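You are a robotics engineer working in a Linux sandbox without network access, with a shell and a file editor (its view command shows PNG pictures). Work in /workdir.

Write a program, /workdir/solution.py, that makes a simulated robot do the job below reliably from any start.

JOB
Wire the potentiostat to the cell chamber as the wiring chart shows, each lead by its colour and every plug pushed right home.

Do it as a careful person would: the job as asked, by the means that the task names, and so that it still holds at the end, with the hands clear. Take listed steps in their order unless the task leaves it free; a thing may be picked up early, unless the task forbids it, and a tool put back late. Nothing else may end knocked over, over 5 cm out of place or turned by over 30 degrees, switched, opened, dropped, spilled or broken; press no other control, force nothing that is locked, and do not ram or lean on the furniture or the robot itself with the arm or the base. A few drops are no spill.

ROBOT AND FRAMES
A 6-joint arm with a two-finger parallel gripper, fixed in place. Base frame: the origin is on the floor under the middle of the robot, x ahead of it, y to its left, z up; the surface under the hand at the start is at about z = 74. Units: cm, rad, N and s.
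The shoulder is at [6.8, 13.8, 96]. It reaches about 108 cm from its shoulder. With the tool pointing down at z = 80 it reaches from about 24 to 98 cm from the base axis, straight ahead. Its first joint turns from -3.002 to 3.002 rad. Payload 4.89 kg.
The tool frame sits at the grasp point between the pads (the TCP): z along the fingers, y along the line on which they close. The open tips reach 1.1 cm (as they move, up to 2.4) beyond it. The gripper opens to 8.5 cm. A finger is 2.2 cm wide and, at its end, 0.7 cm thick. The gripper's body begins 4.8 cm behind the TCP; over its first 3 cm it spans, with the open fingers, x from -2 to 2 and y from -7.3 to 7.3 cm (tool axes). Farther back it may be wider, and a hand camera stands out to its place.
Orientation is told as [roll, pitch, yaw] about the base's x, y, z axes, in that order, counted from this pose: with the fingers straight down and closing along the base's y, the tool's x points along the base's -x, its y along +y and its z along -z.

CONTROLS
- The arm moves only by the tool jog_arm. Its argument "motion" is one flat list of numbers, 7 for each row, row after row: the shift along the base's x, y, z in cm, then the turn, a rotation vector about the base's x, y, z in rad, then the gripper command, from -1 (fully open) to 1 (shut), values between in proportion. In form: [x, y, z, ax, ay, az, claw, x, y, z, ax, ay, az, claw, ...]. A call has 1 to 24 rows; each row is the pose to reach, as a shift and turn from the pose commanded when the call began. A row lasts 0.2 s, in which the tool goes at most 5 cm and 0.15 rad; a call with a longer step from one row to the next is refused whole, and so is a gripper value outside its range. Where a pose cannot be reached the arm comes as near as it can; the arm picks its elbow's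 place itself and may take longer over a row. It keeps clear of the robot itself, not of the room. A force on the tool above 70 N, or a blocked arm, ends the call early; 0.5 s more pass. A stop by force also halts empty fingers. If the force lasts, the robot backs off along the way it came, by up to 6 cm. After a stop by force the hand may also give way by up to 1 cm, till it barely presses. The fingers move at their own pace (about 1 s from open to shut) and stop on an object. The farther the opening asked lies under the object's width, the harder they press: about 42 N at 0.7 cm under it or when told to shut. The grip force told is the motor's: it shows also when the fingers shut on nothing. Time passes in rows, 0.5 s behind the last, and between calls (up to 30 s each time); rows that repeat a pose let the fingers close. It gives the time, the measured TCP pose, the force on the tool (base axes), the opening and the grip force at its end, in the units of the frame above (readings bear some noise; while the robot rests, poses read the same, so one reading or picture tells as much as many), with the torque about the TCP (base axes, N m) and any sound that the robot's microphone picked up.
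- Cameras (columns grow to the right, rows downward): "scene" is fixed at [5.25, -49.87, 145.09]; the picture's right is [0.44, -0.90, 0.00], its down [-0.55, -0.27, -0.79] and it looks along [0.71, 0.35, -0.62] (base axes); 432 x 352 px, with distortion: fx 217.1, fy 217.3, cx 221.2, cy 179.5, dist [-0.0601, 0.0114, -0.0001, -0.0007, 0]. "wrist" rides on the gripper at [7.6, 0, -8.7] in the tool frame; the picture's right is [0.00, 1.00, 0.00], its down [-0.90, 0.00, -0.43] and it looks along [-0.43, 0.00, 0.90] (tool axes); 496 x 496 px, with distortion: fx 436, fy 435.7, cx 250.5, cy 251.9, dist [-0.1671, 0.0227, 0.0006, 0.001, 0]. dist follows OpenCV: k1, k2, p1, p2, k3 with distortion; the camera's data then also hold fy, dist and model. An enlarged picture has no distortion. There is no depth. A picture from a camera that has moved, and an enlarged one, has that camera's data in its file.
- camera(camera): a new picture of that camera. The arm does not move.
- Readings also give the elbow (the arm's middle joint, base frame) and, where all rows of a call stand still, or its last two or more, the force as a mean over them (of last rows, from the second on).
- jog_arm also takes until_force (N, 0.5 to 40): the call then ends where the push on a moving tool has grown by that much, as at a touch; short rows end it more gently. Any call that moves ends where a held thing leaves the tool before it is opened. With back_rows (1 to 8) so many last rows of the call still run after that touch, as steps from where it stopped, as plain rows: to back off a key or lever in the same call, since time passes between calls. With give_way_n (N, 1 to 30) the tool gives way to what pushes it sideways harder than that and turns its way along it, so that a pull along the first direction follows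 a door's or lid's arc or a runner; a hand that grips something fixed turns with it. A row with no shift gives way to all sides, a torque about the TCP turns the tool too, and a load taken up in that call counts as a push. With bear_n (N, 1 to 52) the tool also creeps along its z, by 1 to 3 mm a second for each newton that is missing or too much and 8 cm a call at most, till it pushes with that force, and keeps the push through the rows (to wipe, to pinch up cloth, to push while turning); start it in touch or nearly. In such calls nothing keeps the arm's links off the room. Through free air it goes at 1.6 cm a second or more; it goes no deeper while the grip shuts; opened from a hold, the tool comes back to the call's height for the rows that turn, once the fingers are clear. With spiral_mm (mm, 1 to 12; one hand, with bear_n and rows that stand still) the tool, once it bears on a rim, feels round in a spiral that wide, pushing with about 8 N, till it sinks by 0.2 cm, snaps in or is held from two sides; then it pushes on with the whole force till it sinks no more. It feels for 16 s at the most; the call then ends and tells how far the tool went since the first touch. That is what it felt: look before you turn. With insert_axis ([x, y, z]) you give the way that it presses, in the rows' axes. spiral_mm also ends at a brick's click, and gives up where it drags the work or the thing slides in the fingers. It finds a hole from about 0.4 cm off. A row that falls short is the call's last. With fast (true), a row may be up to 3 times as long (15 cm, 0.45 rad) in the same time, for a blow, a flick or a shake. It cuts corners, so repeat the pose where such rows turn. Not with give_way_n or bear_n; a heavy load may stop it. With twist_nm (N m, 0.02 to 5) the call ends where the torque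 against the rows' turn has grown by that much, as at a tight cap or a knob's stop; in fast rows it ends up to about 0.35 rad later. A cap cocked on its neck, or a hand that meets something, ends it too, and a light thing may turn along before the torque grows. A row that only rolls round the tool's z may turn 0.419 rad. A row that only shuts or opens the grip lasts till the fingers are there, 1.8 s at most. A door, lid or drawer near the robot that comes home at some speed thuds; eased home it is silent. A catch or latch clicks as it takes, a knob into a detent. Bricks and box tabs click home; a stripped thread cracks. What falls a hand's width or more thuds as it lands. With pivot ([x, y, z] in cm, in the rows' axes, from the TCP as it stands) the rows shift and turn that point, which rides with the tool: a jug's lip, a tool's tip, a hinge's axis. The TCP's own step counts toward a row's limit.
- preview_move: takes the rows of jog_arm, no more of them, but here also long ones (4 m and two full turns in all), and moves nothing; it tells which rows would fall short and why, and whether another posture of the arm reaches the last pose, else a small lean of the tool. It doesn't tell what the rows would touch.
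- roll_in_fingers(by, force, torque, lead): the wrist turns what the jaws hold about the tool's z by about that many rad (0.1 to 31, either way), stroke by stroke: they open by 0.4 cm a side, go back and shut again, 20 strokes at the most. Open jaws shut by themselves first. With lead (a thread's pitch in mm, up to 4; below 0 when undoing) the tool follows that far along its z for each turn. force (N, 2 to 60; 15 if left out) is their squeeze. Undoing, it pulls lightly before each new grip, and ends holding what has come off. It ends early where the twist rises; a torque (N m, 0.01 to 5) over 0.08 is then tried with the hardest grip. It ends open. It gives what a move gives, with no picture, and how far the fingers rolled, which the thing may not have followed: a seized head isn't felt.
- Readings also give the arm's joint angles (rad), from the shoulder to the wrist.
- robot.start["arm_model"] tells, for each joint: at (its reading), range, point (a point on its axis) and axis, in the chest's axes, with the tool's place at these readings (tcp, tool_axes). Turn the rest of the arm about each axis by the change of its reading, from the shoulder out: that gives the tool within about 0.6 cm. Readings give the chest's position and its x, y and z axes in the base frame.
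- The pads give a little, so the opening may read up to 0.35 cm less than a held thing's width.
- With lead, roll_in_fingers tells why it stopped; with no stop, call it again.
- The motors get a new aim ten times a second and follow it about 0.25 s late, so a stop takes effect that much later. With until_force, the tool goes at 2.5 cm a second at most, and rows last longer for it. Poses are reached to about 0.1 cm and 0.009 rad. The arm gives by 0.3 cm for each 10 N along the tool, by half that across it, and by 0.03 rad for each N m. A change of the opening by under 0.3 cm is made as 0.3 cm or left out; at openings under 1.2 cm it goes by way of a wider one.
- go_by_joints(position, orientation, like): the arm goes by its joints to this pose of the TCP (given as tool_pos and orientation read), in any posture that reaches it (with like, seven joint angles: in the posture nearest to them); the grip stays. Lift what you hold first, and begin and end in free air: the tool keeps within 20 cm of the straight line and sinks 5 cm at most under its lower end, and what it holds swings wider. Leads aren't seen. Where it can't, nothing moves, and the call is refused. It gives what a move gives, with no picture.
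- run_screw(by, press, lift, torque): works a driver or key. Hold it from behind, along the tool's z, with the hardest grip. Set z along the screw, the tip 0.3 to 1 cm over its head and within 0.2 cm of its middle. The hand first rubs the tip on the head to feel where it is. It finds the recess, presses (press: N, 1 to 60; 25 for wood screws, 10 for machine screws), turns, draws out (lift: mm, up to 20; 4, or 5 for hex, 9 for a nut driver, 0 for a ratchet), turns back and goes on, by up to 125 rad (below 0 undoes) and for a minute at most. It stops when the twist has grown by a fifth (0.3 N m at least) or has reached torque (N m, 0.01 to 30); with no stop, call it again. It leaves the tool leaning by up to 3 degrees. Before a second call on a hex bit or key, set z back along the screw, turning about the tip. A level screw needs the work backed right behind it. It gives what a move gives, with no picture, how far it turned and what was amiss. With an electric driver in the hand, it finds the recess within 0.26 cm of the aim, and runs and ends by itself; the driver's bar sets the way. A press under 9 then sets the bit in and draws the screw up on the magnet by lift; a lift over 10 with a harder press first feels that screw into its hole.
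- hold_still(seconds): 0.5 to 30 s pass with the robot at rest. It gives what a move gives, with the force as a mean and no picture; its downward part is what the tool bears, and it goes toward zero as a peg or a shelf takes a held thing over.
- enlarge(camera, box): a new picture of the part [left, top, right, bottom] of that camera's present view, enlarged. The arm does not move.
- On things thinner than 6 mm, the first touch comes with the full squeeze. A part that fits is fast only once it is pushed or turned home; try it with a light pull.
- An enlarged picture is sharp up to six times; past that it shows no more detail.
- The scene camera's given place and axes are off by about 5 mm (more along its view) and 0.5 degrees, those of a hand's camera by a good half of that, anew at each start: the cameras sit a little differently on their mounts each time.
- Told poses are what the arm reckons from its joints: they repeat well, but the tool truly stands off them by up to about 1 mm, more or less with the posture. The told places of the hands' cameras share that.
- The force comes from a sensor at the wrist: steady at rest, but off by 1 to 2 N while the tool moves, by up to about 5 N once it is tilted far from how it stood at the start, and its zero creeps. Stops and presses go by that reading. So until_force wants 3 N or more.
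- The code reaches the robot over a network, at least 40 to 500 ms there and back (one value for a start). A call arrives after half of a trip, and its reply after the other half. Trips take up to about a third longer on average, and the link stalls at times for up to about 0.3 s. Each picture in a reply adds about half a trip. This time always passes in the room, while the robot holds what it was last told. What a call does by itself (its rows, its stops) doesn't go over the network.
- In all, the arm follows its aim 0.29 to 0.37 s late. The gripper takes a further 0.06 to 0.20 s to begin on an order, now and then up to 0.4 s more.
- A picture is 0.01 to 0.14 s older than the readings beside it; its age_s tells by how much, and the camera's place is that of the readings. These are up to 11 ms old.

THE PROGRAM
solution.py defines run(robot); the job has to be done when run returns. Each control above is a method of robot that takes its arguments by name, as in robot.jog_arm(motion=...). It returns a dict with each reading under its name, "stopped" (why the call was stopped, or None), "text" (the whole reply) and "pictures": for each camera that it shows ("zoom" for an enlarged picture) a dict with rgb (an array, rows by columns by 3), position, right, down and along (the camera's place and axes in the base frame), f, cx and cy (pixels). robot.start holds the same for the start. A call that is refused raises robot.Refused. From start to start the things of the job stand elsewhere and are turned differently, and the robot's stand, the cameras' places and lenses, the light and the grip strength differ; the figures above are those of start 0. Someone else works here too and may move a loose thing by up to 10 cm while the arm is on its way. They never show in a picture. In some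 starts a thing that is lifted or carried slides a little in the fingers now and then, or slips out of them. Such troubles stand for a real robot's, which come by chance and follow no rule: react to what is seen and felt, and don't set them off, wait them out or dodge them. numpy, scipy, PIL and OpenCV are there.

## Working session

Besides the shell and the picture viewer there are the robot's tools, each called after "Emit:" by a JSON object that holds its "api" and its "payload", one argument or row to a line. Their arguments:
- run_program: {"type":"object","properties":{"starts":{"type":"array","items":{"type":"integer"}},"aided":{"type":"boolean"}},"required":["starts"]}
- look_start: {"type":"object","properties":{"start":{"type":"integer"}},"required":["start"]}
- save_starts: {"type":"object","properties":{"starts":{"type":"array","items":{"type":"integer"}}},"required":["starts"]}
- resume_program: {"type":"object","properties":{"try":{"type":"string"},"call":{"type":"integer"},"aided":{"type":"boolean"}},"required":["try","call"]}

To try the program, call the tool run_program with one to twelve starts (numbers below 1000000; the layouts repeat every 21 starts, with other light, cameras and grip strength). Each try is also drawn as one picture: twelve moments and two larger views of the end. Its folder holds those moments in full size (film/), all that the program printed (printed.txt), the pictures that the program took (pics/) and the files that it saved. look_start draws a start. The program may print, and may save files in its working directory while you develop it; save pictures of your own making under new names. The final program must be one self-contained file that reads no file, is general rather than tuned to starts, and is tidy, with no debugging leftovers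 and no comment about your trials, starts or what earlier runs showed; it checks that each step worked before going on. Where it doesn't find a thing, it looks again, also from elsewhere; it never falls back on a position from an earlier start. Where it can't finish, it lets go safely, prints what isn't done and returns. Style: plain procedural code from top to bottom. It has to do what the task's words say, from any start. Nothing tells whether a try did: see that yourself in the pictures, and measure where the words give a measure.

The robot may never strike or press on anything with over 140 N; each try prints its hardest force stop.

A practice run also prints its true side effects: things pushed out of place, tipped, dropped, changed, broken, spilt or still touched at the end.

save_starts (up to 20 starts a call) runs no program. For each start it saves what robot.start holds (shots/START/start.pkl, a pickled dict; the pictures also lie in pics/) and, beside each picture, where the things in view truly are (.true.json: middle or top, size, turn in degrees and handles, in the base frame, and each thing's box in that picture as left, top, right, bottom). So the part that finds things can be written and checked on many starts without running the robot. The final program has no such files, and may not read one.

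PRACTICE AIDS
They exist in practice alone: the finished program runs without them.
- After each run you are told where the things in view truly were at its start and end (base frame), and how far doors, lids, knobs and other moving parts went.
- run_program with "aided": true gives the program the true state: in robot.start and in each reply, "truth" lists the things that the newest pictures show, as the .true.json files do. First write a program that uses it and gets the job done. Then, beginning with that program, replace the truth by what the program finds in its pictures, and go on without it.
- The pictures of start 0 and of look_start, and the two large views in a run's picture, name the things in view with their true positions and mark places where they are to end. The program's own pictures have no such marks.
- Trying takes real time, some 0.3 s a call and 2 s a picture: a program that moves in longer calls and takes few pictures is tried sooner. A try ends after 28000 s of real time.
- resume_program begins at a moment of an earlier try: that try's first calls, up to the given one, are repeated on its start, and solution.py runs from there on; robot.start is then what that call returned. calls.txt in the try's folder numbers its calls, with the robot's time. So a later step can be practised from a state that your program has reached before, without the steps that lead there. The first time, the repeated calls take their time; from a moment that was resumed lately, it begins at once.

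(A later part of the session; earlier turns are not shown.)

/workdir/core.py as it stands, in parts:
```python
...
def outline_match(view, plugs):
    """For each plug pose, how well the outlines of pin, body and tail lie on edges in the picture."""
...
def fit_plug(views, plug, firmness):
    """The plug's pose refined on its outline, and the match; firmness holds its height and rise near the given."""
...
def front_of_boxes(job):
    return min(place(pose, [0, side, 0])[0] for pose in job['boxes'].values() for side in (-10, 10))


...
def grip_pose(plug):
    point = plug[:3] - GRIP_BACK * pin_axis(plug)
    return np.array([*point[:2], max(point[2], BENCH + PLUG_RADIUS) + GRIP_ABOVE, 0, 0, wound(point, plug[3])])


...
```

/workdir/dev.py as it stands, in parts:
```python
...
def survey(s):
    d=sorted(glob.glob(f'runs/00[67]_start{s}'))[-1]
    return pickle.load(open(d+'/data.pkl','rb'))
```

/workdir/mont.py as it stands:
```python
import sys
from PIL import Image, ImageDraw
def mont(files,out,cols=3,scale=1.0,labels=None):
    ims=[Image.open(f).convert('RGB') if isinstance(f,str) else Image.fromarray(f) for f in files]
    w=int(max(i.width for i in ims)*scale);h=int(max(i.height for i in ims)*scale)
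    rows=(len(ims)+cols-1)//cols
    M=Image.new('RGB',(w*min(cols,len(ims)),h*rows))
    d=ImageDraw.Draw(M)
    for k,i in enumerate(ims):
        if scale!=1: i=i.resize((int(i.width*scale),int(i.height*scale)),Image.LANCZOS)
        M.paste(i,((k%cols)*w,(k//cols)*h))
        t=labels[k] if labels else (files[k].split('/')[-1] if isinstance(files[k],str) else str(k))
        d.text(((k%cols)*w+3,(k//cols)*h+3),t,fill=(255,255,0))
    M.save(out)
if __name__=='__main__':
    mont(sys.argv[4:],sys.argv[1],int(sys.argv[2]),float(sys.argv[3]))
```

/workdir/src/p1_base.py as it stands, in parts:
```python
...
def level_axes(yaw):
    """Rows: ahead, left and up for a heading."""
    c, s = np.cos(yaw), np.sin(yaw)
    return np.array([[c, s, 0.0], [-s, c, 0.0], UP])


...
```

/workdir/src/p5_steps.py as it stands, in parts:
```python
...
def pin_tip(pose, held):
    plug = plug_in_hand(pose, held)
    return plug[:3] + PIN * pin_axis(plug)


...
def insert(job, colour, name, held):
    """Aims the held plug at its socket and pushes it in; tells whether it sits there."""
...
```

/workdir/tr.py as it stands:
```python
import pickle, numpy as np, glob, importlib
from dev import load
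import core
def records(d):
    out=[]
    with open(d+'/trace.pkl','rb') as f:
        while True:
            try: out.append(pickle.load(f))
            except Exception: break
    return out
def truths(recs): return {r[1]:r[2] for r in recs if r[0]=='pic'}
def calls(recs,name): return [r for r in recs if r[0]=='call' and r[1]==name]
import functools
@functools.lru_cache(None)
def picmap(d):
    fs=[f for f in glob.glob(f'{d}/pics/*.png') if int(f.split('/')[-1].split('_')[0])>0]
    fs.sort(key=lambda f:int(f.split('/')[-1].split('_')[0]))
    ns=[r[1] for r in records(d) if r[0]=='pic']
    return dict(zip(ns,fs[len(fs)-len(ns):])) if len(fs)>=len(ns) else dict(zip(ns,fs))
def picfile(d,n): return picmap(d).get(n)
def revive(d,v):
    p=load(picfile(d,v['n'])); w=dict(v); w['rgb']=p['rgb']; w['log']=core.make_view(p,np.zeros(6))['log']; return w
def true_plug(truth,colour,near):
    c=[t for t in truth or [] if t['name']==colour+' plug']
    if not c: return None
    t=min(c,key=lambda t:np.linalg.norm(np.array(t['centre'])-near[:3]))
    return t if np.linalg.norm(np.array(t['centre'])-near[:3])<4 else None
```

```bash
cd /workdir; cat > insd.py <<'E'
import sys,re
for d in sys.argv[2:]:
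    print('==',d); buf=None
    for l in open(d+'/log.txt'):
        t=l.strip()
        if t.startswith('> insert'): buf=[t]
        elif buf is not None:
            t=re.sub(r"STOP stopped in row (\d+): the force on the tool changed.*?(HEARD|$)",r"S\1 \2",t).replace("'until_force': ",'')
            t=re.sub(r"\{'bear_n.*?\}",'SPIRAL',t); t=re.sub(r'STOP stopped in row \d+: ','',t)
            if t.startswith(('< sight_pin','< start_pin','< push_home','< find_socket')) or t.startswith('#') and re.search(r"\} \[|SPIRAL",t) and not re.search(r"\{'(6|10)'",t): buf.append('   '+re.sub(r'^(< find_socket).*=',r'\1',t)[:170])
            if t.startswith('< insert'):
                if sys.argv[1]=='all' or any('SPIRAL' in b for b in buf) or not any('snap' in b for b in buf): print('\n'.join(buf))
                buf=None
E
python3 insd.py bad runs/011_start12 runs/011_start1 | cut -c1-150
```

```text
== runs/011_start12
> insert [yellow, chamber, [1.995, 0.0, -2.087, 0.0, 0.0]]
   < find_socket [[49.182, -1.938, 77.077], 0.883]
   < sight_pin  = [[1.966, 0.082, -1.967, -0.005, 0.0], [49.268, -1.981, 77.0]]
   #48 t107 4 {'9'} [45.5, -0.22, 78.96] [-0.005, -0.005, -0.464] F[-0.5, -0.1, -0.3] w1.25
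   #49 t108 1 {'9'} [45.55, -0.1, 78.88] [0.002, -0.011, -0.471] F[-0.5, -0.2, -0.1] w1.25
   #50 t111 24 {'9'} [46.59, -0.7, 78.85] [0.001, -0.007, -0.471] F[-2.0, 0.9, 0.2] w1.25 S15 
   #51 t115 3 SPIRAL [47.08, -0.95, 78.92] [0.0, 0.031, -0.469] F[-0.7, 0.7, -0.9] w1.25 it sank and bears again, or is held from two sides; the comma
   < start_pin  = [1.255, 0.082, -1.298, -0.005, 0.0]
   #53 t118 20 {'18'} [47.05, -0.94, 78.86] [0.002, 0.01, -0.469] F[-0.9, 1.3, 0.5] w1.25 S8 
   #55 t122 23 {'25'} [47.15, -1.01, 78.78] [-0.005, -0.017, -0.466] F[1.6, -1.5, 1.2] w1.25 S11 
   < push_home  = 1.053
   #59 t130 15 {'8'} [46.54, -0.61, 79.03] [0.002, 0.0, -0.466] F[-0.2, -0.4, 0.0] w2.51
   #62 t136 18 {'18'} [47.11, -0.98, 79.02] [-0.002, 0.0, -0.468] F[-1.0, -0.1, 0.2] w1.25 S15 HEARD snap
   < push_home  = 0.378
> insert [blue, chamber, [2.037, 0.0, -2.147, 0.0, 0.0]]
   < find_socket [[52.545, 4.476, 77.018], 0.868]
   < sight_pin  = [[1.978, 0.143, -1.976, -0.005, 0.035], [52.564, 4.467, 77.0]]
   #234 t553 3 {'9'} [48.76, 6.29, 78.9] [0.0, 0.0, -0.466] F[-0.1, 0.0, -0.2] w1.25
   #235 t554 1 {'9'} [48.79, 6.14, 78.91] [0.0, -0.009, -0.466] F[-0.3, 0.2, -0.2] w1.25
   #236 t558 24 {'9'} [49.75, 5.69, 78.86] [0.003, 0.002, -0.459] F[0.4, -0.7, 0.1] w1.25 S15 
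   #237 t568 3 SPIRAL [50.43, 5.43, 79.02] [-0.026, 0.075, -0.454] F[-0.6, 0.3, -0.3] w1.25 it sank and bears again, or is held from two sides; the co
   < start_pin  = [1.37, 0.143, -1.404, -0.005, 0.035]
   #239 t572 19 {'18'} [50.25, 5.47, 78.92] [0.0, 0.004, -0.461] F[-1.7, -0.2, 3.1] w1.25 S7 
   #241 t576 22 {'25'} [50.41, 5.42, 78.87] [-0.006, 0.002, -0.462] F[-2.9, -1.8, 2.6] w1.25 S13 
   < push_home  = 0.987
   #245 t584 16 {'8'} [49.86, 5.76, 78.97] [-0.004, -0.002, -0.464] F[-0.5, 0.0, 0.1] w2.51
   #248 t589 18 {'18'} [50.0, 5.62, 78.97] [0.002, 0.003, -0.461] F[-0.9, -1.2, 0.0] w1.25 S9 
   #250 t593 19 {'25'} [50.17, 5.54, 78.95] [0.0, 0.003, -0.463] F[0.5, -0.8, 0.2] w1.25 S12 
   < push_home  = 0.627
> insert [green, potentiostat, [2.058, 0.0, -2.093, 0.0, 0.0]]
   < find_socket [[56.079, 33.16, 77.048], 0.928]
   < sight_pin  = [[1.983, 0.12, -1.993, 0.0, 0.0], [56.138, 33.156, 77.0]]
   #305 t726 4 {'9'} [51.87, 33.27, 78.94] [0.005, -0.001, -0.063] F[-0.6, 0.0, 0.4] w1.25
   #306 t728 1 {'9'} [51.9, 33.38, 78.97] [0.002, -0.011, -0.072] F[-0.6, -0.5, 0.4] w1.25
   #307 t731 24 {'9'} [53.23, 33.27, 78.92] [0.002, -0.005, -0.072] F[3.0, -0.1, -1.7] w1.25 S14 
   #308 t743 3 SPIRAL [53.75, 33.2, 79.24] [-0.007, 0.007, -0.064] F[-1.0, 0.7, -0.3] w1.25 it sank and bears again, or is held from two sides; the co
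   < start_pin  = [1.198, 0.12, -1.255, 0.0, 0.0]
   #310 t747 20 {'18'} [53.87, 33.21, 79.22] [-0.003, 0.005, -0.063] F[-1.0, 0.3, -0.4] w1.25 S10 
   #312 t753 21 {'25'} [55.48, 33.3, 79.07] [0.007, 0.007, -0.071] F[-13.9, 7.6, -0.1] w1.25 HEARD snap
   < push_home  = -0.524
== runs/011_start1
> insert [yellow, chamber, [2.014, 0.0, -2.27, 0.0, -0.08]]
   < find_socket [[65.227, -3.691, 77.01], 0.885]
   < sight_pin  = [[1.912, -0.044, -2.175, 0.0, -0.075], [65.241, -3.694, 77.0]]
   #86 t266 4 {'9'} [61.03, -2.91, 78.99] [-0.002, -0.079, -0.169] F[-0.2, 0.9, 0.2] w1.24
   #87 t267 1 {'9'} [61.0, -2.91, 78.99] [-0.002, -0.081, -0.169] F[-0.3, 0.8, 0.2] w1.24
   #88 t270 24 {'9'} [61.73, -3.06, 79.02] [-0.002, -0.081, -0.169] F[0.2, 1.2, 0.5] w1.24 S9 
   #89 t274 3 SPIRAL [62.71, -3.22, 79.1] [-0.002, -0.061, -0.164] F[0.4, 1.2, 0.1] w1.24 it sank and bears again, or is held from two sides; the comm
   < start_pin  = [1.698, -0.044, -1.973, 0.0, -0.075]
   #91 t278 15 {'18'} [63.07, -3.27, 79.0] [-0.002, -0.084, -0.164] F[3.7, 0.9, -2.0] w1.24 S9 HEARD snap
   < push_home  = 0.354
```

```bash
cd /workdir; cat > aim.py <<'E'
import sys,re,numpy as np,tr,core
for d in sys.argv[1:]:
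    recs=tr.records(d); poses={}
    for l in open(d+'/log.txt'):
        m=re.match(r"\s*#(\d+) t\d+ \S+ (\{.*?\})? *(\[.*?\]) (\[.*?\]) F(\[.*?\])",l)
        if m: poses[int(m.group(1))]=(np.r_[eval(m.group(3)),eval(m.group(4))],m.group(2) or '','snap' in l,eval(m.group(5)))
    adj=tr.calls(recs,'adjust'); print('==',d,np.round(adj[0][5][0],3) if adj else '')
    sp={r[3]:r for r in tr.calls(recs,'sight_pin')}
    ins=tr.calls(recs,'insert')
    for r in tr.calls(recs,'start_pin'):
        _,held,socket,yaw=r[4][:4]; A=core.level_axes(yaw); s=sp[r[2]]; end=[i for i in ins if i[2]<=r[2]<=i[3]][0][3]
        out=f"{s[4][1][:3]} {s[4][2][:3]} prior {s[4][3][2]:.2f} held {held[0]:.2f} {held[1]:+.2f} {held[2]:.2f} y{held[3]:+.3f} r{held[4]:+.3f} |"
        for n in range(r[2]+3,end+1):
            if n in poses and poses[n][1]:
                p=poses[n][0]; e=A@(core.pin_tip(p,held)-socket); k=re.findall(r"'([\d.]+)'",poses[n][1])[0]
                out+=f" {k}:({e[0]:.2f} {e[1]:+.2f} {e[2]:+.2f}){'*' if poses[n][2] else ''}"
        print(out[:210])
E
python3 aim.py runs/011_start{12,1,5,6}
```

```text
== runs/011_start12 [-0.073  0.103  0.043  0.002  0.004  0.001]
yel cha prior -2.09 held 1.97 +0.08 -1.97 y-0.005 r+0.000 | 9:(0.81 -0.00 -0.09) 10:(1.28 +0.00 -0.16) 18:(1.30 +0.00 -0.14) 25:(1.47 -0.02 -0.12) 8:(0.71 +0.08 +0.06) 18:(1.39 -0.01 +0.05)*
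yel pot prior -2.04 held 1.98 +0.11 -1.98 y-0.005 r+0.000 | 9:(1.47 +0.01 -0.05) 18:(1.97 +0.01 -0.06)*
red cha prior -2.10 held 1.95 +0.07 -1.98 y+0.000 r+0.000 | 9:(1.58 -0.03 -0.09) 18:(2.15 +0.02 -0.10)*
red pot prior -2.04 held 1.84 +0.13 -2.00 y+0.000 r+0.000 | 9:(1.42 +0.04 -0.08) 18:(1.94 +0.01 -0.06)*
whi pot prior -2.05 held 2.03 +0.11 -2.03 y-0.005 r+0.000 | 9:(1.38 -0.01 -0.02) 18:(1.87 +0.00 -0.01)*
whi cha prior -2.09 held 2.13 +0.08 -2.14 y-0.005 r-0.005 | 9:(1.48 +0.01 -0.12) 18:(2.06 +0.04 -0.15)*
blu cha prior -2.15 held 1.98 +0.14 -1.98 y-0.005 r+0.035 | 9:(0.71 -0.01 -0.06) 10:(1.28 +0.02 -0.17) 18:(1.25 +0.01 -0.01) 25:(1.42 +0.02 -0.05) 8:(0.78 +0.07 +0.06) 18:(0.96 +0.03 +0.05) 25:(1.15 +0.02 +0.03
blu pot prior -2.11 held 1.91 +0.14 -2.11 y+0.000 r+0.000 | 9:(1.50 +0.03 -0.10) 18:(1.97 +0.05 -0.08)*
gre pot prior -2.09 held 1.98 +0.12 -1.99 y+0.000 r+0.000 | 9:(0.89 +0.02 -0.05) 10:(1.38 -0.00 +0.22) 18:(1.51 +0.03 +0.21) 25:(3.10 +0.22 +0.05)*
== runs/011_start1 [ 0.125  0.227 -0.199  0.003 -0.004  0.001]
yel cha prior -2.27 held 1.91 -0.04 -2.17 y+0.000 r-0.075 | 9:(0.31 -0.02 +0.02) 10:(1.27 +0.01 +0.02) 18:(1.68 +0.02 +0.01)*
yel pot prior -2.36 held 2.02 -0.06 -2.22 y+0.000 r-0.145 | 9:(1.20 +0.02 -0.04) 18:(1.26 +0.02 -0.04) 25:(2.09 -0.05 -0.04)*
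red cha prior -2.07 held 2.22 -0.06 -2.11 y+0.000 r+0.000 | 9:(1.48 -0.03 -0.11) 18:(1.98 +0.01 -0.13)*
red pot prior -2.15 held 2.21 -0.08 -2.20 y+0.000 r-0.005 | 9:(1.57 +0.01 -0.15) 18:(2.08 -0.00 -0.17)*
whi pot prior -2.12 held 2.09 -0.06 -2.00 y+0.000 r-0.000 | 9:(1.40 +0.03 -0.08) 18:(1.88 +0.02 -0.02)*
whi cha prior -2.13 held 2.05 -0.03 -2.11 y+0.000 r+0.000 | 9:(1.34 +0.01 -0.12) 18:(1.53 +0.03 -0.08) 25:(2.02 +0.04 -0.14)*
blu cha prior -2.13 held 2.14 -0.06 -2.09 y+0.000 r+0.000 | 9:(1.50 -0.01 -0.09) 18:(1.97 +0.02 -0.12)*
blu pot prior -2.13 held 2.13 -0.07 -2.09 y+0.000 r+0.000 | 9:(1.44 -0.00 -0.12) 18:(1.94 +0.01 -0.11)*
gre pot prior -2.12 held 2.14 -0.08 -2.12 y+0.000 r+0.000 | 9:(1.54 +0.00 -0.14) 18:(2.00 +0.01 -0.13)*
gre cha prior -2.15 held 2.22 -0.06 -2.19 y+0.000 r+0.000 | 9:(1.62 +0.01 -0.17) 18:(2.06 -0.00 -0.20)*
== runs/011_start5 [ 0.352 -0.312 -0.689 -0.002 -0.001 -0.   ]
yel cha prior -2.27 held 1.94 -0.06 -2.14 y+0.000 r+0.005 | 9:(0.06 -0.02 +0.03) 10:(0.97 -0.03 -0.24) 18:(1.00 -0.02 -0.23) 25:(1.33 -0.06 -0.24) 8:(1.31 -0.04 -0.14) 18:(2.18 -0.04 -0.12)*
yel pot prior -2.21 held 2.04 -0.05 -2.15 y+0.005 r+0.000 | 9:(1.46 +0.02 -0.10) 18:(1.92 +0.02 -0.08)*
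red cha prior -2.08 held 2.09 -0.07 -2.02 y+0.000 r+0.000 | 9:(1.46 -0.01 -0.08) 18:(1.96 -0.05 -0.08)*
red pot prior -2.06 held 2.01 -0.06 -1.99 y+0.000 r+0.000 | 9:(1.42 +0.00 -0.05) 18:(1.91 +0.01 -0.03)*
blu cha prior -2.08 held 2.00 -0.07 -1.98 y+0.000 r+0.000 | 9:(1.44 -0.02 -0.09) 18:(1.88 -0.02 -0.08)*
blu pot prior -2.10 held 2.04 -0.07 -2.06 y+0.000 r+0.000 | 9:(1.46 -0.02 -0.06) 18:(1.96 -0.02 -0.07)*
== runs/011_start6 [-0.164 -0.194  0.092 -0.002  0.002 -0.002]
yel cha prior -2.08 held 2.04 +0.03 -2.10 y+0.000 r+0.000 | 9:(1.51 +0.02 -0.12) 18:(2.02 +0.01 -0.11)*
yel pot prior -2.11 held 2.02 +0.04 -2.03 y+0.000 r+0.000 | 9:(1.47 +0.01 -0.06) 18:(1.95 -0.01 -0.05)*
red cha prior -2.13 held 1.96 +0.04 -2.13 y+0.000 r+0.000 | 9:(1.48 +0.02 -0.09) 18:(1.94 +0.00 -0.11)*
red pot prior -2.06 held 1.99 +0.03 -2.02 y+0.000 r+0.000 | 9:(1.39 -0.01 -0.03) 18:(1.89 -0.01 -0.01)*
whi pot prior -2.11 held 2.03 +0.03 -2.07 y+0.000 r+0.000 | 9:(1.37 -0.01 +0.00) 18:(1.88 -0.01 +0.01)*
whi cha prior -2.07 held 1.96 -0.00 -2.07 y+0.000 r+0.000 | 9:(1.43 -0.04 -0.06) 18:(1.90 -0.00 -0.06)*
blu cha prior -2.07 held 2.04 -0.00 -2.05 y+0.000 r+0.000 | 9:(1.45 -0.03 -0.06) 18:(1.95 +0.00 -0.09)*
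blu pot prior -2.10 held 2.12 +0.03 -2.10 y+0.000 r+0.000 | 9:(1.52 +0.00 -0.10) 18:(1.98 +0.01 -0.11)*
gre pot prior -2.12 held 2.00 +0.04 -2.04 y+0.005 r+0.000 | 9:(1.46 +0.01 -0.05) 18:(1.94 +0.00 -0.07)*
gre cha prior -2.07 held 2.05 +0.05 -2.11 y+0.005 r+0.000 | 9:(1.40 +0.03 -0.08) 18:(1.90 +0.05 -0.07)*
```

```bash
cd /workdir; cat > tmp/rise.py <<'E'
import sys; sys.path.insert(0,'/workdir')
import numpy as np,tr,core,pickle
data=[]
for d in sys.argv[1:]:
    recs=tr.records(d); T=tr.truths(recs); fits=tr.calls(recs,'fit_plug')
    for s in tr.calls(recs,'sight_pin'):
        f=[x for x in fits if s[2]<x[2]<=s[3]][0]
        v=tr.revive(d,f[4][0][0]); prior=f[4][1]; t=tr.true_plug(T[v['n']],s[4][1],prior)
        a,m=core.fit_plug([v],prior,0.01); b,mb=core.fit_plug([v],prior,0.001)
        best=(-1,)
        for r in np.arange(-0.2,0.21,0.04):
            g=prior+np.r_[0,0,2*r,0,r]; c,mc=core.fit_plug([v],g,0.01); mc=core.outline_match(v,c[None])[0]
            if mc>best[0]: best=(mc,c)
        print(d[-7:],s[4][1][:3],s[4][2][:3],'true',t and (t['centre'][2],t.get('tilt'),t['foot_top_z'],t['size']),'| z %.2f r %+.3f m %.2f'%(a[2],a[4],m),'| z %.2f r %+.3f m %.2f'%(b[2],b[4],mb),'| z %.2f r %+.3f m %.2f'%(best[1][2],best[1][4],best[0]))
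E
python3 tmp/rise.py runs/011_start{12,1,5,6}
```

```text
start12 yel cha true (77.0, 94, [76.2, 77.8], [1.2, 1.2, 5.2]) | z 77.01 r +0.005 m 0.86 | z 77.09 r +0.025 m 0.87 | z 76.95 r +0.045 m 0.87
start12 yel pot true (77.0, 90, [76.4, 77.7], [1.2, 1.2, 5.2]) | z 76.99 r +0.001 m 0.90 | z 77.01 r +0.001 m 0.91 | z 76.94 r +0.016 m 0.90
start12 red cha true (77.2, 92, [76.5, 77.9], [1.2, 1.2, 5.2]) | z 77.09 r +0.007 m 0.85 | z 77.16 r +0.022 m 0.86 | z 77.10 r +0.032 m 0.86
start12 red pot true (77.1, 90, [76.3, 78.0], [1.2, 1.2, 5.2]) | z 77.07 r +0.007 m 0.87 | z 77.20 r -0.008 m 0.86 | z 77.12 r +0.002 m 0.87
start12 whi pot true (77.0, 90, [76.3, 77.6], [1.2, 1.2, 5.2]) | z 76.96 r +0.002 m 0.70 | z 77.11 r -0.023 m 0.70 | z 76.97 r -0.003 m 0.70
start12 whi cha true (77.1, 89, [76.4, 77.8], [1.2, 1.2, 5.2]) | z 76.96 r +0.000 m 0.75 | z 77.06 r -0.020 m 0.75 | z 77.04 r -0.020 m 0.75
start12 blu cha true (77.1, 96, [76.2, 77.9], [1.2, 1.2, 5.2]) | z 77.15 r +0.044 m 0.73 | z 77.08 r +0.059 m 0.76 | z 77.14 r +0.049 m 0.76
start12 blu pot true (77.1, 91, [76.2, 78.0], [1.2, 1.2, 5.2]) | z 76.98 r +0.004 m 0.74 | z 77.09 r +0.009 m 0.74 | z 77.02 r -0.016 m 0.74
start12 gre pot true (77.1, 92, [76.4, 77.8], [1.2, 1.2, 5.2]) | z 77.14 r +0.007 m 0.73 | z 77.20 r +0.017 m 0.73 | z 77.11 r +0.032 m 0.73
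_start1 yel cha true (77.0, 92, [76.0, 77.9], [1.2, 1.2, 5.2]) | z 77.07 r +0.011 m 0.83 | z 77.04 r +0.026 m 0.84 | z 76.99 r +0.046 m 0.84
_start1 yel pot true (77.1, 92, [76.4, 77.8], [1.2, 1.2, 5.2]) | z 77.15 r +0.007 m 0.87 | z 77.23 r +0.012 m 0.88 | z 77.16 r +0.022 m 0.88
_start1 red cha true (77.0, 90, [76.4, 77.7], [1.2, 1.2, 5.2]) | z 76.90 r +0.002 m 0.88 | z 76.98 r -0.008 m 0.88 | z 77.01 r -0.023 m 0.88
_start1 red pot true (77.1, 90, [76.5, 77.7], [1.2, 1.2, 5.2]) | z 76.96 r +0.002 m 0.84 | z 76.97 r -0.003 m 0.84 | z 77.06 r -0.018 m 0.85
_start1 whi pot true (77.1, 90, [76.5, 77.7], [1.2, 1.2, 5.2]) | z 77.08 r +0.004 m 0.72 | z 77.22 r -0.006 m 0.73 | z 77.14 r -0.006 m 0.72
_start1 whi cha true (77.2, 89, [76.5, 77.9], [1.2, 1.2, 5.2]) | z 77.06 r +0.009 m 0.65 | z 76.94 r -0.001 m 0.65 | z 77.11 r -0.026 m 0.66
_start1 blu cha true (77.1, 90, [76.5, 77.8], [1.2, 1.2, 5.2]) | z 77.03 r +0.002 m 0.77 | z 77.20 r -0.028 m 0.78 | z 77.09 r -0.013 m 0.78
_start1 blu pot true (77.1, 91, [76.2, 78.0], [1.2, 1.2, 5.2]) | z 77.02 r +0.009 m 0.76 | z 77.01 r +0.014 m 0.76 | z 77.05 r +0.004 m 0.76
_start1 gre pot true (77.1, 91, [76.5, 77.8], [1.2, 1.2, 5.2]) | z 77.00 r +0.007 m 0.71 | z 77.09 r -0.008 m 0.71 | z 77.09 r -0.008 m 0.72
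_start1 gre cha true (77.2, 91, [76.5, 77.9], [1.2, 1.2, 5.2]) | z 77.00 r +0.014 m 0.69 | z 77.02 r +0.004 m 0.69 | z 77.11 r -0.011 m 0.70
_start5 yel cha true (77.2, 95, [76.1, 78.3], [1.2, 1.2, 5.2]) | z 77.14 r +0.010 m 0.85 | z 77.20 r +0.080 m 0.89 | z 77.19 r +0.075 m 0.89
_start5 yel pot true (77.1, 91, [76.4, 77.7], [1.2, 1.2, 5.2]) | z 77.04 r +0.009 m 0.89 | z 77.08 r +0.009 m 0.89 | z 77.03 r +0.014 m 0.89
_start5 red cha true (77.1, 91, [76.4, 77.8], [1.2, 1.2, 5.2]) | z 77.05 r +0.009 m 0.87 | z 77.12 r +0.004 m 0.87 | z 77.05 r +0.009 m 0.87
_start5 red pot true (77.2, 91, [76.5, 77.8], [1.2, 1.2, 5.2]) | z 77.13 r +0.010 m 0.87 | z 77.17 r +0.010 m 0.87 | z 77.13 r +0.010 m 0.87
_start5 blu cha true (77.1, 91, [76.4, 77.8], [1.2, 1.2, 5.2]) | z 77.07 r +0.007 m 0.77 | z 77.13 r +0.007 m 0.78 | z 77.08 r +0.012 m 0.78
_start5 blu pot true (77.0, 91, [76.4, 77.7], [1.2, 1.2, 5.2]) | z 77.00 r +0.011 m 0.76 | z 77.05 r +0.006 m 0.77 | z 77.03 r +0.006 m 0.77
_start6 yel cha true (77.1, 90, [76.5, 77.7], [1.2, 1.2, 5.2]) | z 76.96 r +0.004 m 0.89 | z 76.99 r -0.001 m 0.89 | z 77.02 r -0.006 m 0.89
_start6 yel pot true (77.1, 90, [76.5, 77.8], [1.2, 1.2, 5.2]) | z 77.09 r +0.007 m 0.91 | z 77.13 r +0.007 m 0.91 | z 77.08 r +0.012 m 0.91
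_start6 red cha true (77.1, 91, [76.5, 77.8], [1.2, 1.2, 5.2]) | z 77.03 r +0.010 m 0.87 | z 77.20 r -0.020 m 0.87 | z 77.04 r +0.005 m 0.87
_start6 red pot true (77.0, 90, [76.1, 77.9], [1.2, 1.2, 5.2]) | z 76.99 r +0.007 m 0.90 | z 77.03 r +0.007 m 0.90 | z 76.97 r +0.017 m 0.90
_start6 whi pot true (77.0, 91, [76.3, 77.6], [1.2, 1.2, 5.2]) | z 77.00 r +0.007 m 0.72 | z 77.03 r +0.002 m 0.72 | z 77.01 r +0.002 m 0.73
_start6 whi cha true (77.1, 90, [76.2, 77.9], [1.2, 1.2, 5.2]) | z 77.02 r +0.005 m 0.70 | z 77.05 r +0.000 m 0.70 | z 77.06 r -0.005 m 0.70
_start6 blu cha true (77.1, 91, [76.4, 77.8], [1.2, 1.2, 5.2]) | z 77.06 r +0.009 m 0.78 | z 77.24 r -0.021 m 0.78 | z 77.07 r +0.004 m 0.78
_start6 blu pot true (77.1, 90, [76.5, 77.8], [1.2, 1.2, 5.2]) | z 77.01 r +0.002 m 0.79 | z 77.14 r -0.023 m 0.79 | z 77.06 r -0.013 m 0.79
_start6 gre pot true (77.1, 90, [76.5, 77.8], [1.2, 1.2, 5.2]) | z 77.07 r +0.007 m 0.74 | z 77.09 r +0.007 m 0.74 | z 77.07 r +0.007 m 0.74
_start6 gre cha true (77.0, 90, [76.1, 77.9], [1.2, 1.2, 5.2]) | z 76.94 r +0.009 m 0.74 | z 76.92 r +0.009 m 0.74 | z 77.00 r -0.006 m 0.74
```

```bash
cd /workdir; cat > land.py <<'E'
import sys,numpy as np,tr,core
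for d in sys.argv[1:]:
    recs=tr.records(d); F=tr.calls(recs,'find_plugs'); C=tr.calls(recs,'clutter')
    for r in tr.calls(recs,'landing_spot'):
        f=[x for x in F if x[2]>r[3]]; job=r[4][0]
        if not f or not f[0][5]: print(d,'none'); continue
        p=f[0][5][0][0]; g=core.grip_pose(p); c=[x for x in C if x[2]>=f[0][3]][1][5]
        print(d[-7:],r[4][1][:3],'edge %.0f front %.0f'%(job['edge'],core.front_of_boxes(job)),'socket',np.round(r[4][2][:2]),'spot',np.round(r[5][:2]),'grip-spot',np.round(g[:2]-r[5][:2],1),'yaw %.1f clutter %.2f'%(p[3],c))
E
python3 land.py runs/011_start{12,1,5,6}; python3 - <<'E'
from dev import *
import core
for s in range(20):
    P={}
    for e in survey(s):
        for t in e['truth'] or []:
            if 'plug' in t['name']: P[tuple(np.round(t['centre'],0))]=t
    rs=[np.hypot(t['centre'][0]+1.6,t['centre'][1]) for t in P.values()]
    print(s,'%.0f-%.0f'%(min(rs),max(rs)),end='; ')
E
```

```text
start12 yel edge 26 front 48 socket [45.  0.] spot [35. 30.] grip-spot [-0.6 -1.7] yaw 1.5 clutter 0.00
start12 red edge 26 front 48 socket [52. 13.] spot [37. 45.] grip-spot [-0.8 -2.1] yaw 1.7 clutter 0.00
start12 whi edge 26 front 48 socket [51. 26.] spot [35. -5.] grip-spot [-1.1  6.2] yaw -1.9 clutter 0.00
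start12 blu edge 26 front 48 socket [48.  6.] spot [36. 39.] grip-spot [-1.8 -3.1] yaw 1.6 clutter 0.00
start12 gre edge 26 front 48 socket [52. 33.] spot [35.  2.] grip-spot [-3.4  3.8] yaw -1.7 clutter 0.00
_start1 yel edge 36 front 62 socket [61. -3.] spot [45. 28.] grip-spot [-0.4 -6.5] yaw 1.4 clutter 0.00
_start1 red edge 36 front 62 socket [63. 11.] spot [45. 41.] grip-spot [-0.5 -3.5] yaw 1.6 clutter 0.00
_start1 whi edge 36 front 62 socket [60. 25.] spot [ 51. -16.] grip-spot [-1.3  2. ] yaw -1.5 clutter 0.00
_start1 blu edge 36 front 62 socket [62.  4.] spot [49. 36.] grip-spot [ 0.5 -4.8] yaw 1.6 clutter 0.00
_start1 gre edge 36 front 62 socket [59. 31.] spot [45. -3.] grip-spot [-0.4  3. ] yaw -1.5 clutter 0.00
_start5 yel edge 41 front 59 socket [55. -7.] spot [50. 28.] grip-spot [-3.2 -3.6] yaw 1.7 clutter 0.00
_start5 red edge 41 front 59 socket [59.  7.] spot [50. 38.] grip-spot [-1.4 -5.2] yaw 0.9 clutter 0.00
_start5 blu edge 41 front 59 socket [57. -0.] spot [50. 34.] grip-spot [-0.8 -3.2] yaw 1.0 clutter 0.00
_start6 yel edge 31 front 57 socket [53. -8.] spot [40. 19.] grip-spot [-5.6 -4.5] yaw 1.8 clutter 0.00
_start6 red edge 31 front 57 socket [54.  6.] spot [40. 38.] grip-spot [-2.3 -6. ] yaw 1.7 clutter 0.00
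_start6 whi edge 31 front 57 socket [55. 21.] spot [ 40. -11.] grip-spot [-0.5  2.1] yaw -1.6 clutter 0.00
_start6 blu edge 31 front 57 socket [54. -1.] spot [42. 31.] grip-spot [-0.6 -7.2] yaw 1.7 clutter 0.00
_start6 gre edge 31 front 57 socket [53. 28.] spot [40. -5.] grip-spot [-2.2  2.2] yaw -1.0 clutter 0.00
0 57-70; 1 44-88; 2 49-84; 3 53-80; 4 34-84; 5 52-85; 6 45-78; 7 56-93; 8 40-78; 9 58-85; 10 53-89; 11 47-87; 12 38-78; 13 62-86; 14 45-72; 15 43-76; 16 45-82; 17 54-92; 18 50-92; 19 34-82; 
```

```bash
cd /workdir; python3 - <<'E'
import glob
from mont import mont
fs=[sorted(glob.glob(f'runs/011_start{s}/film/*.png'))[-1] for s in (1,6,12)]
import tr
for s in (1,6,12):
    d=f'runs/011_start{s}'; recs=tr.records(d); L=tr.calls(recs,'landing_spot'); fs.append(tr.picfile(d,L[-1][3]))
mont(fs,'tmp/a.png',3,1.0)
E
```

```text
(no output)
```

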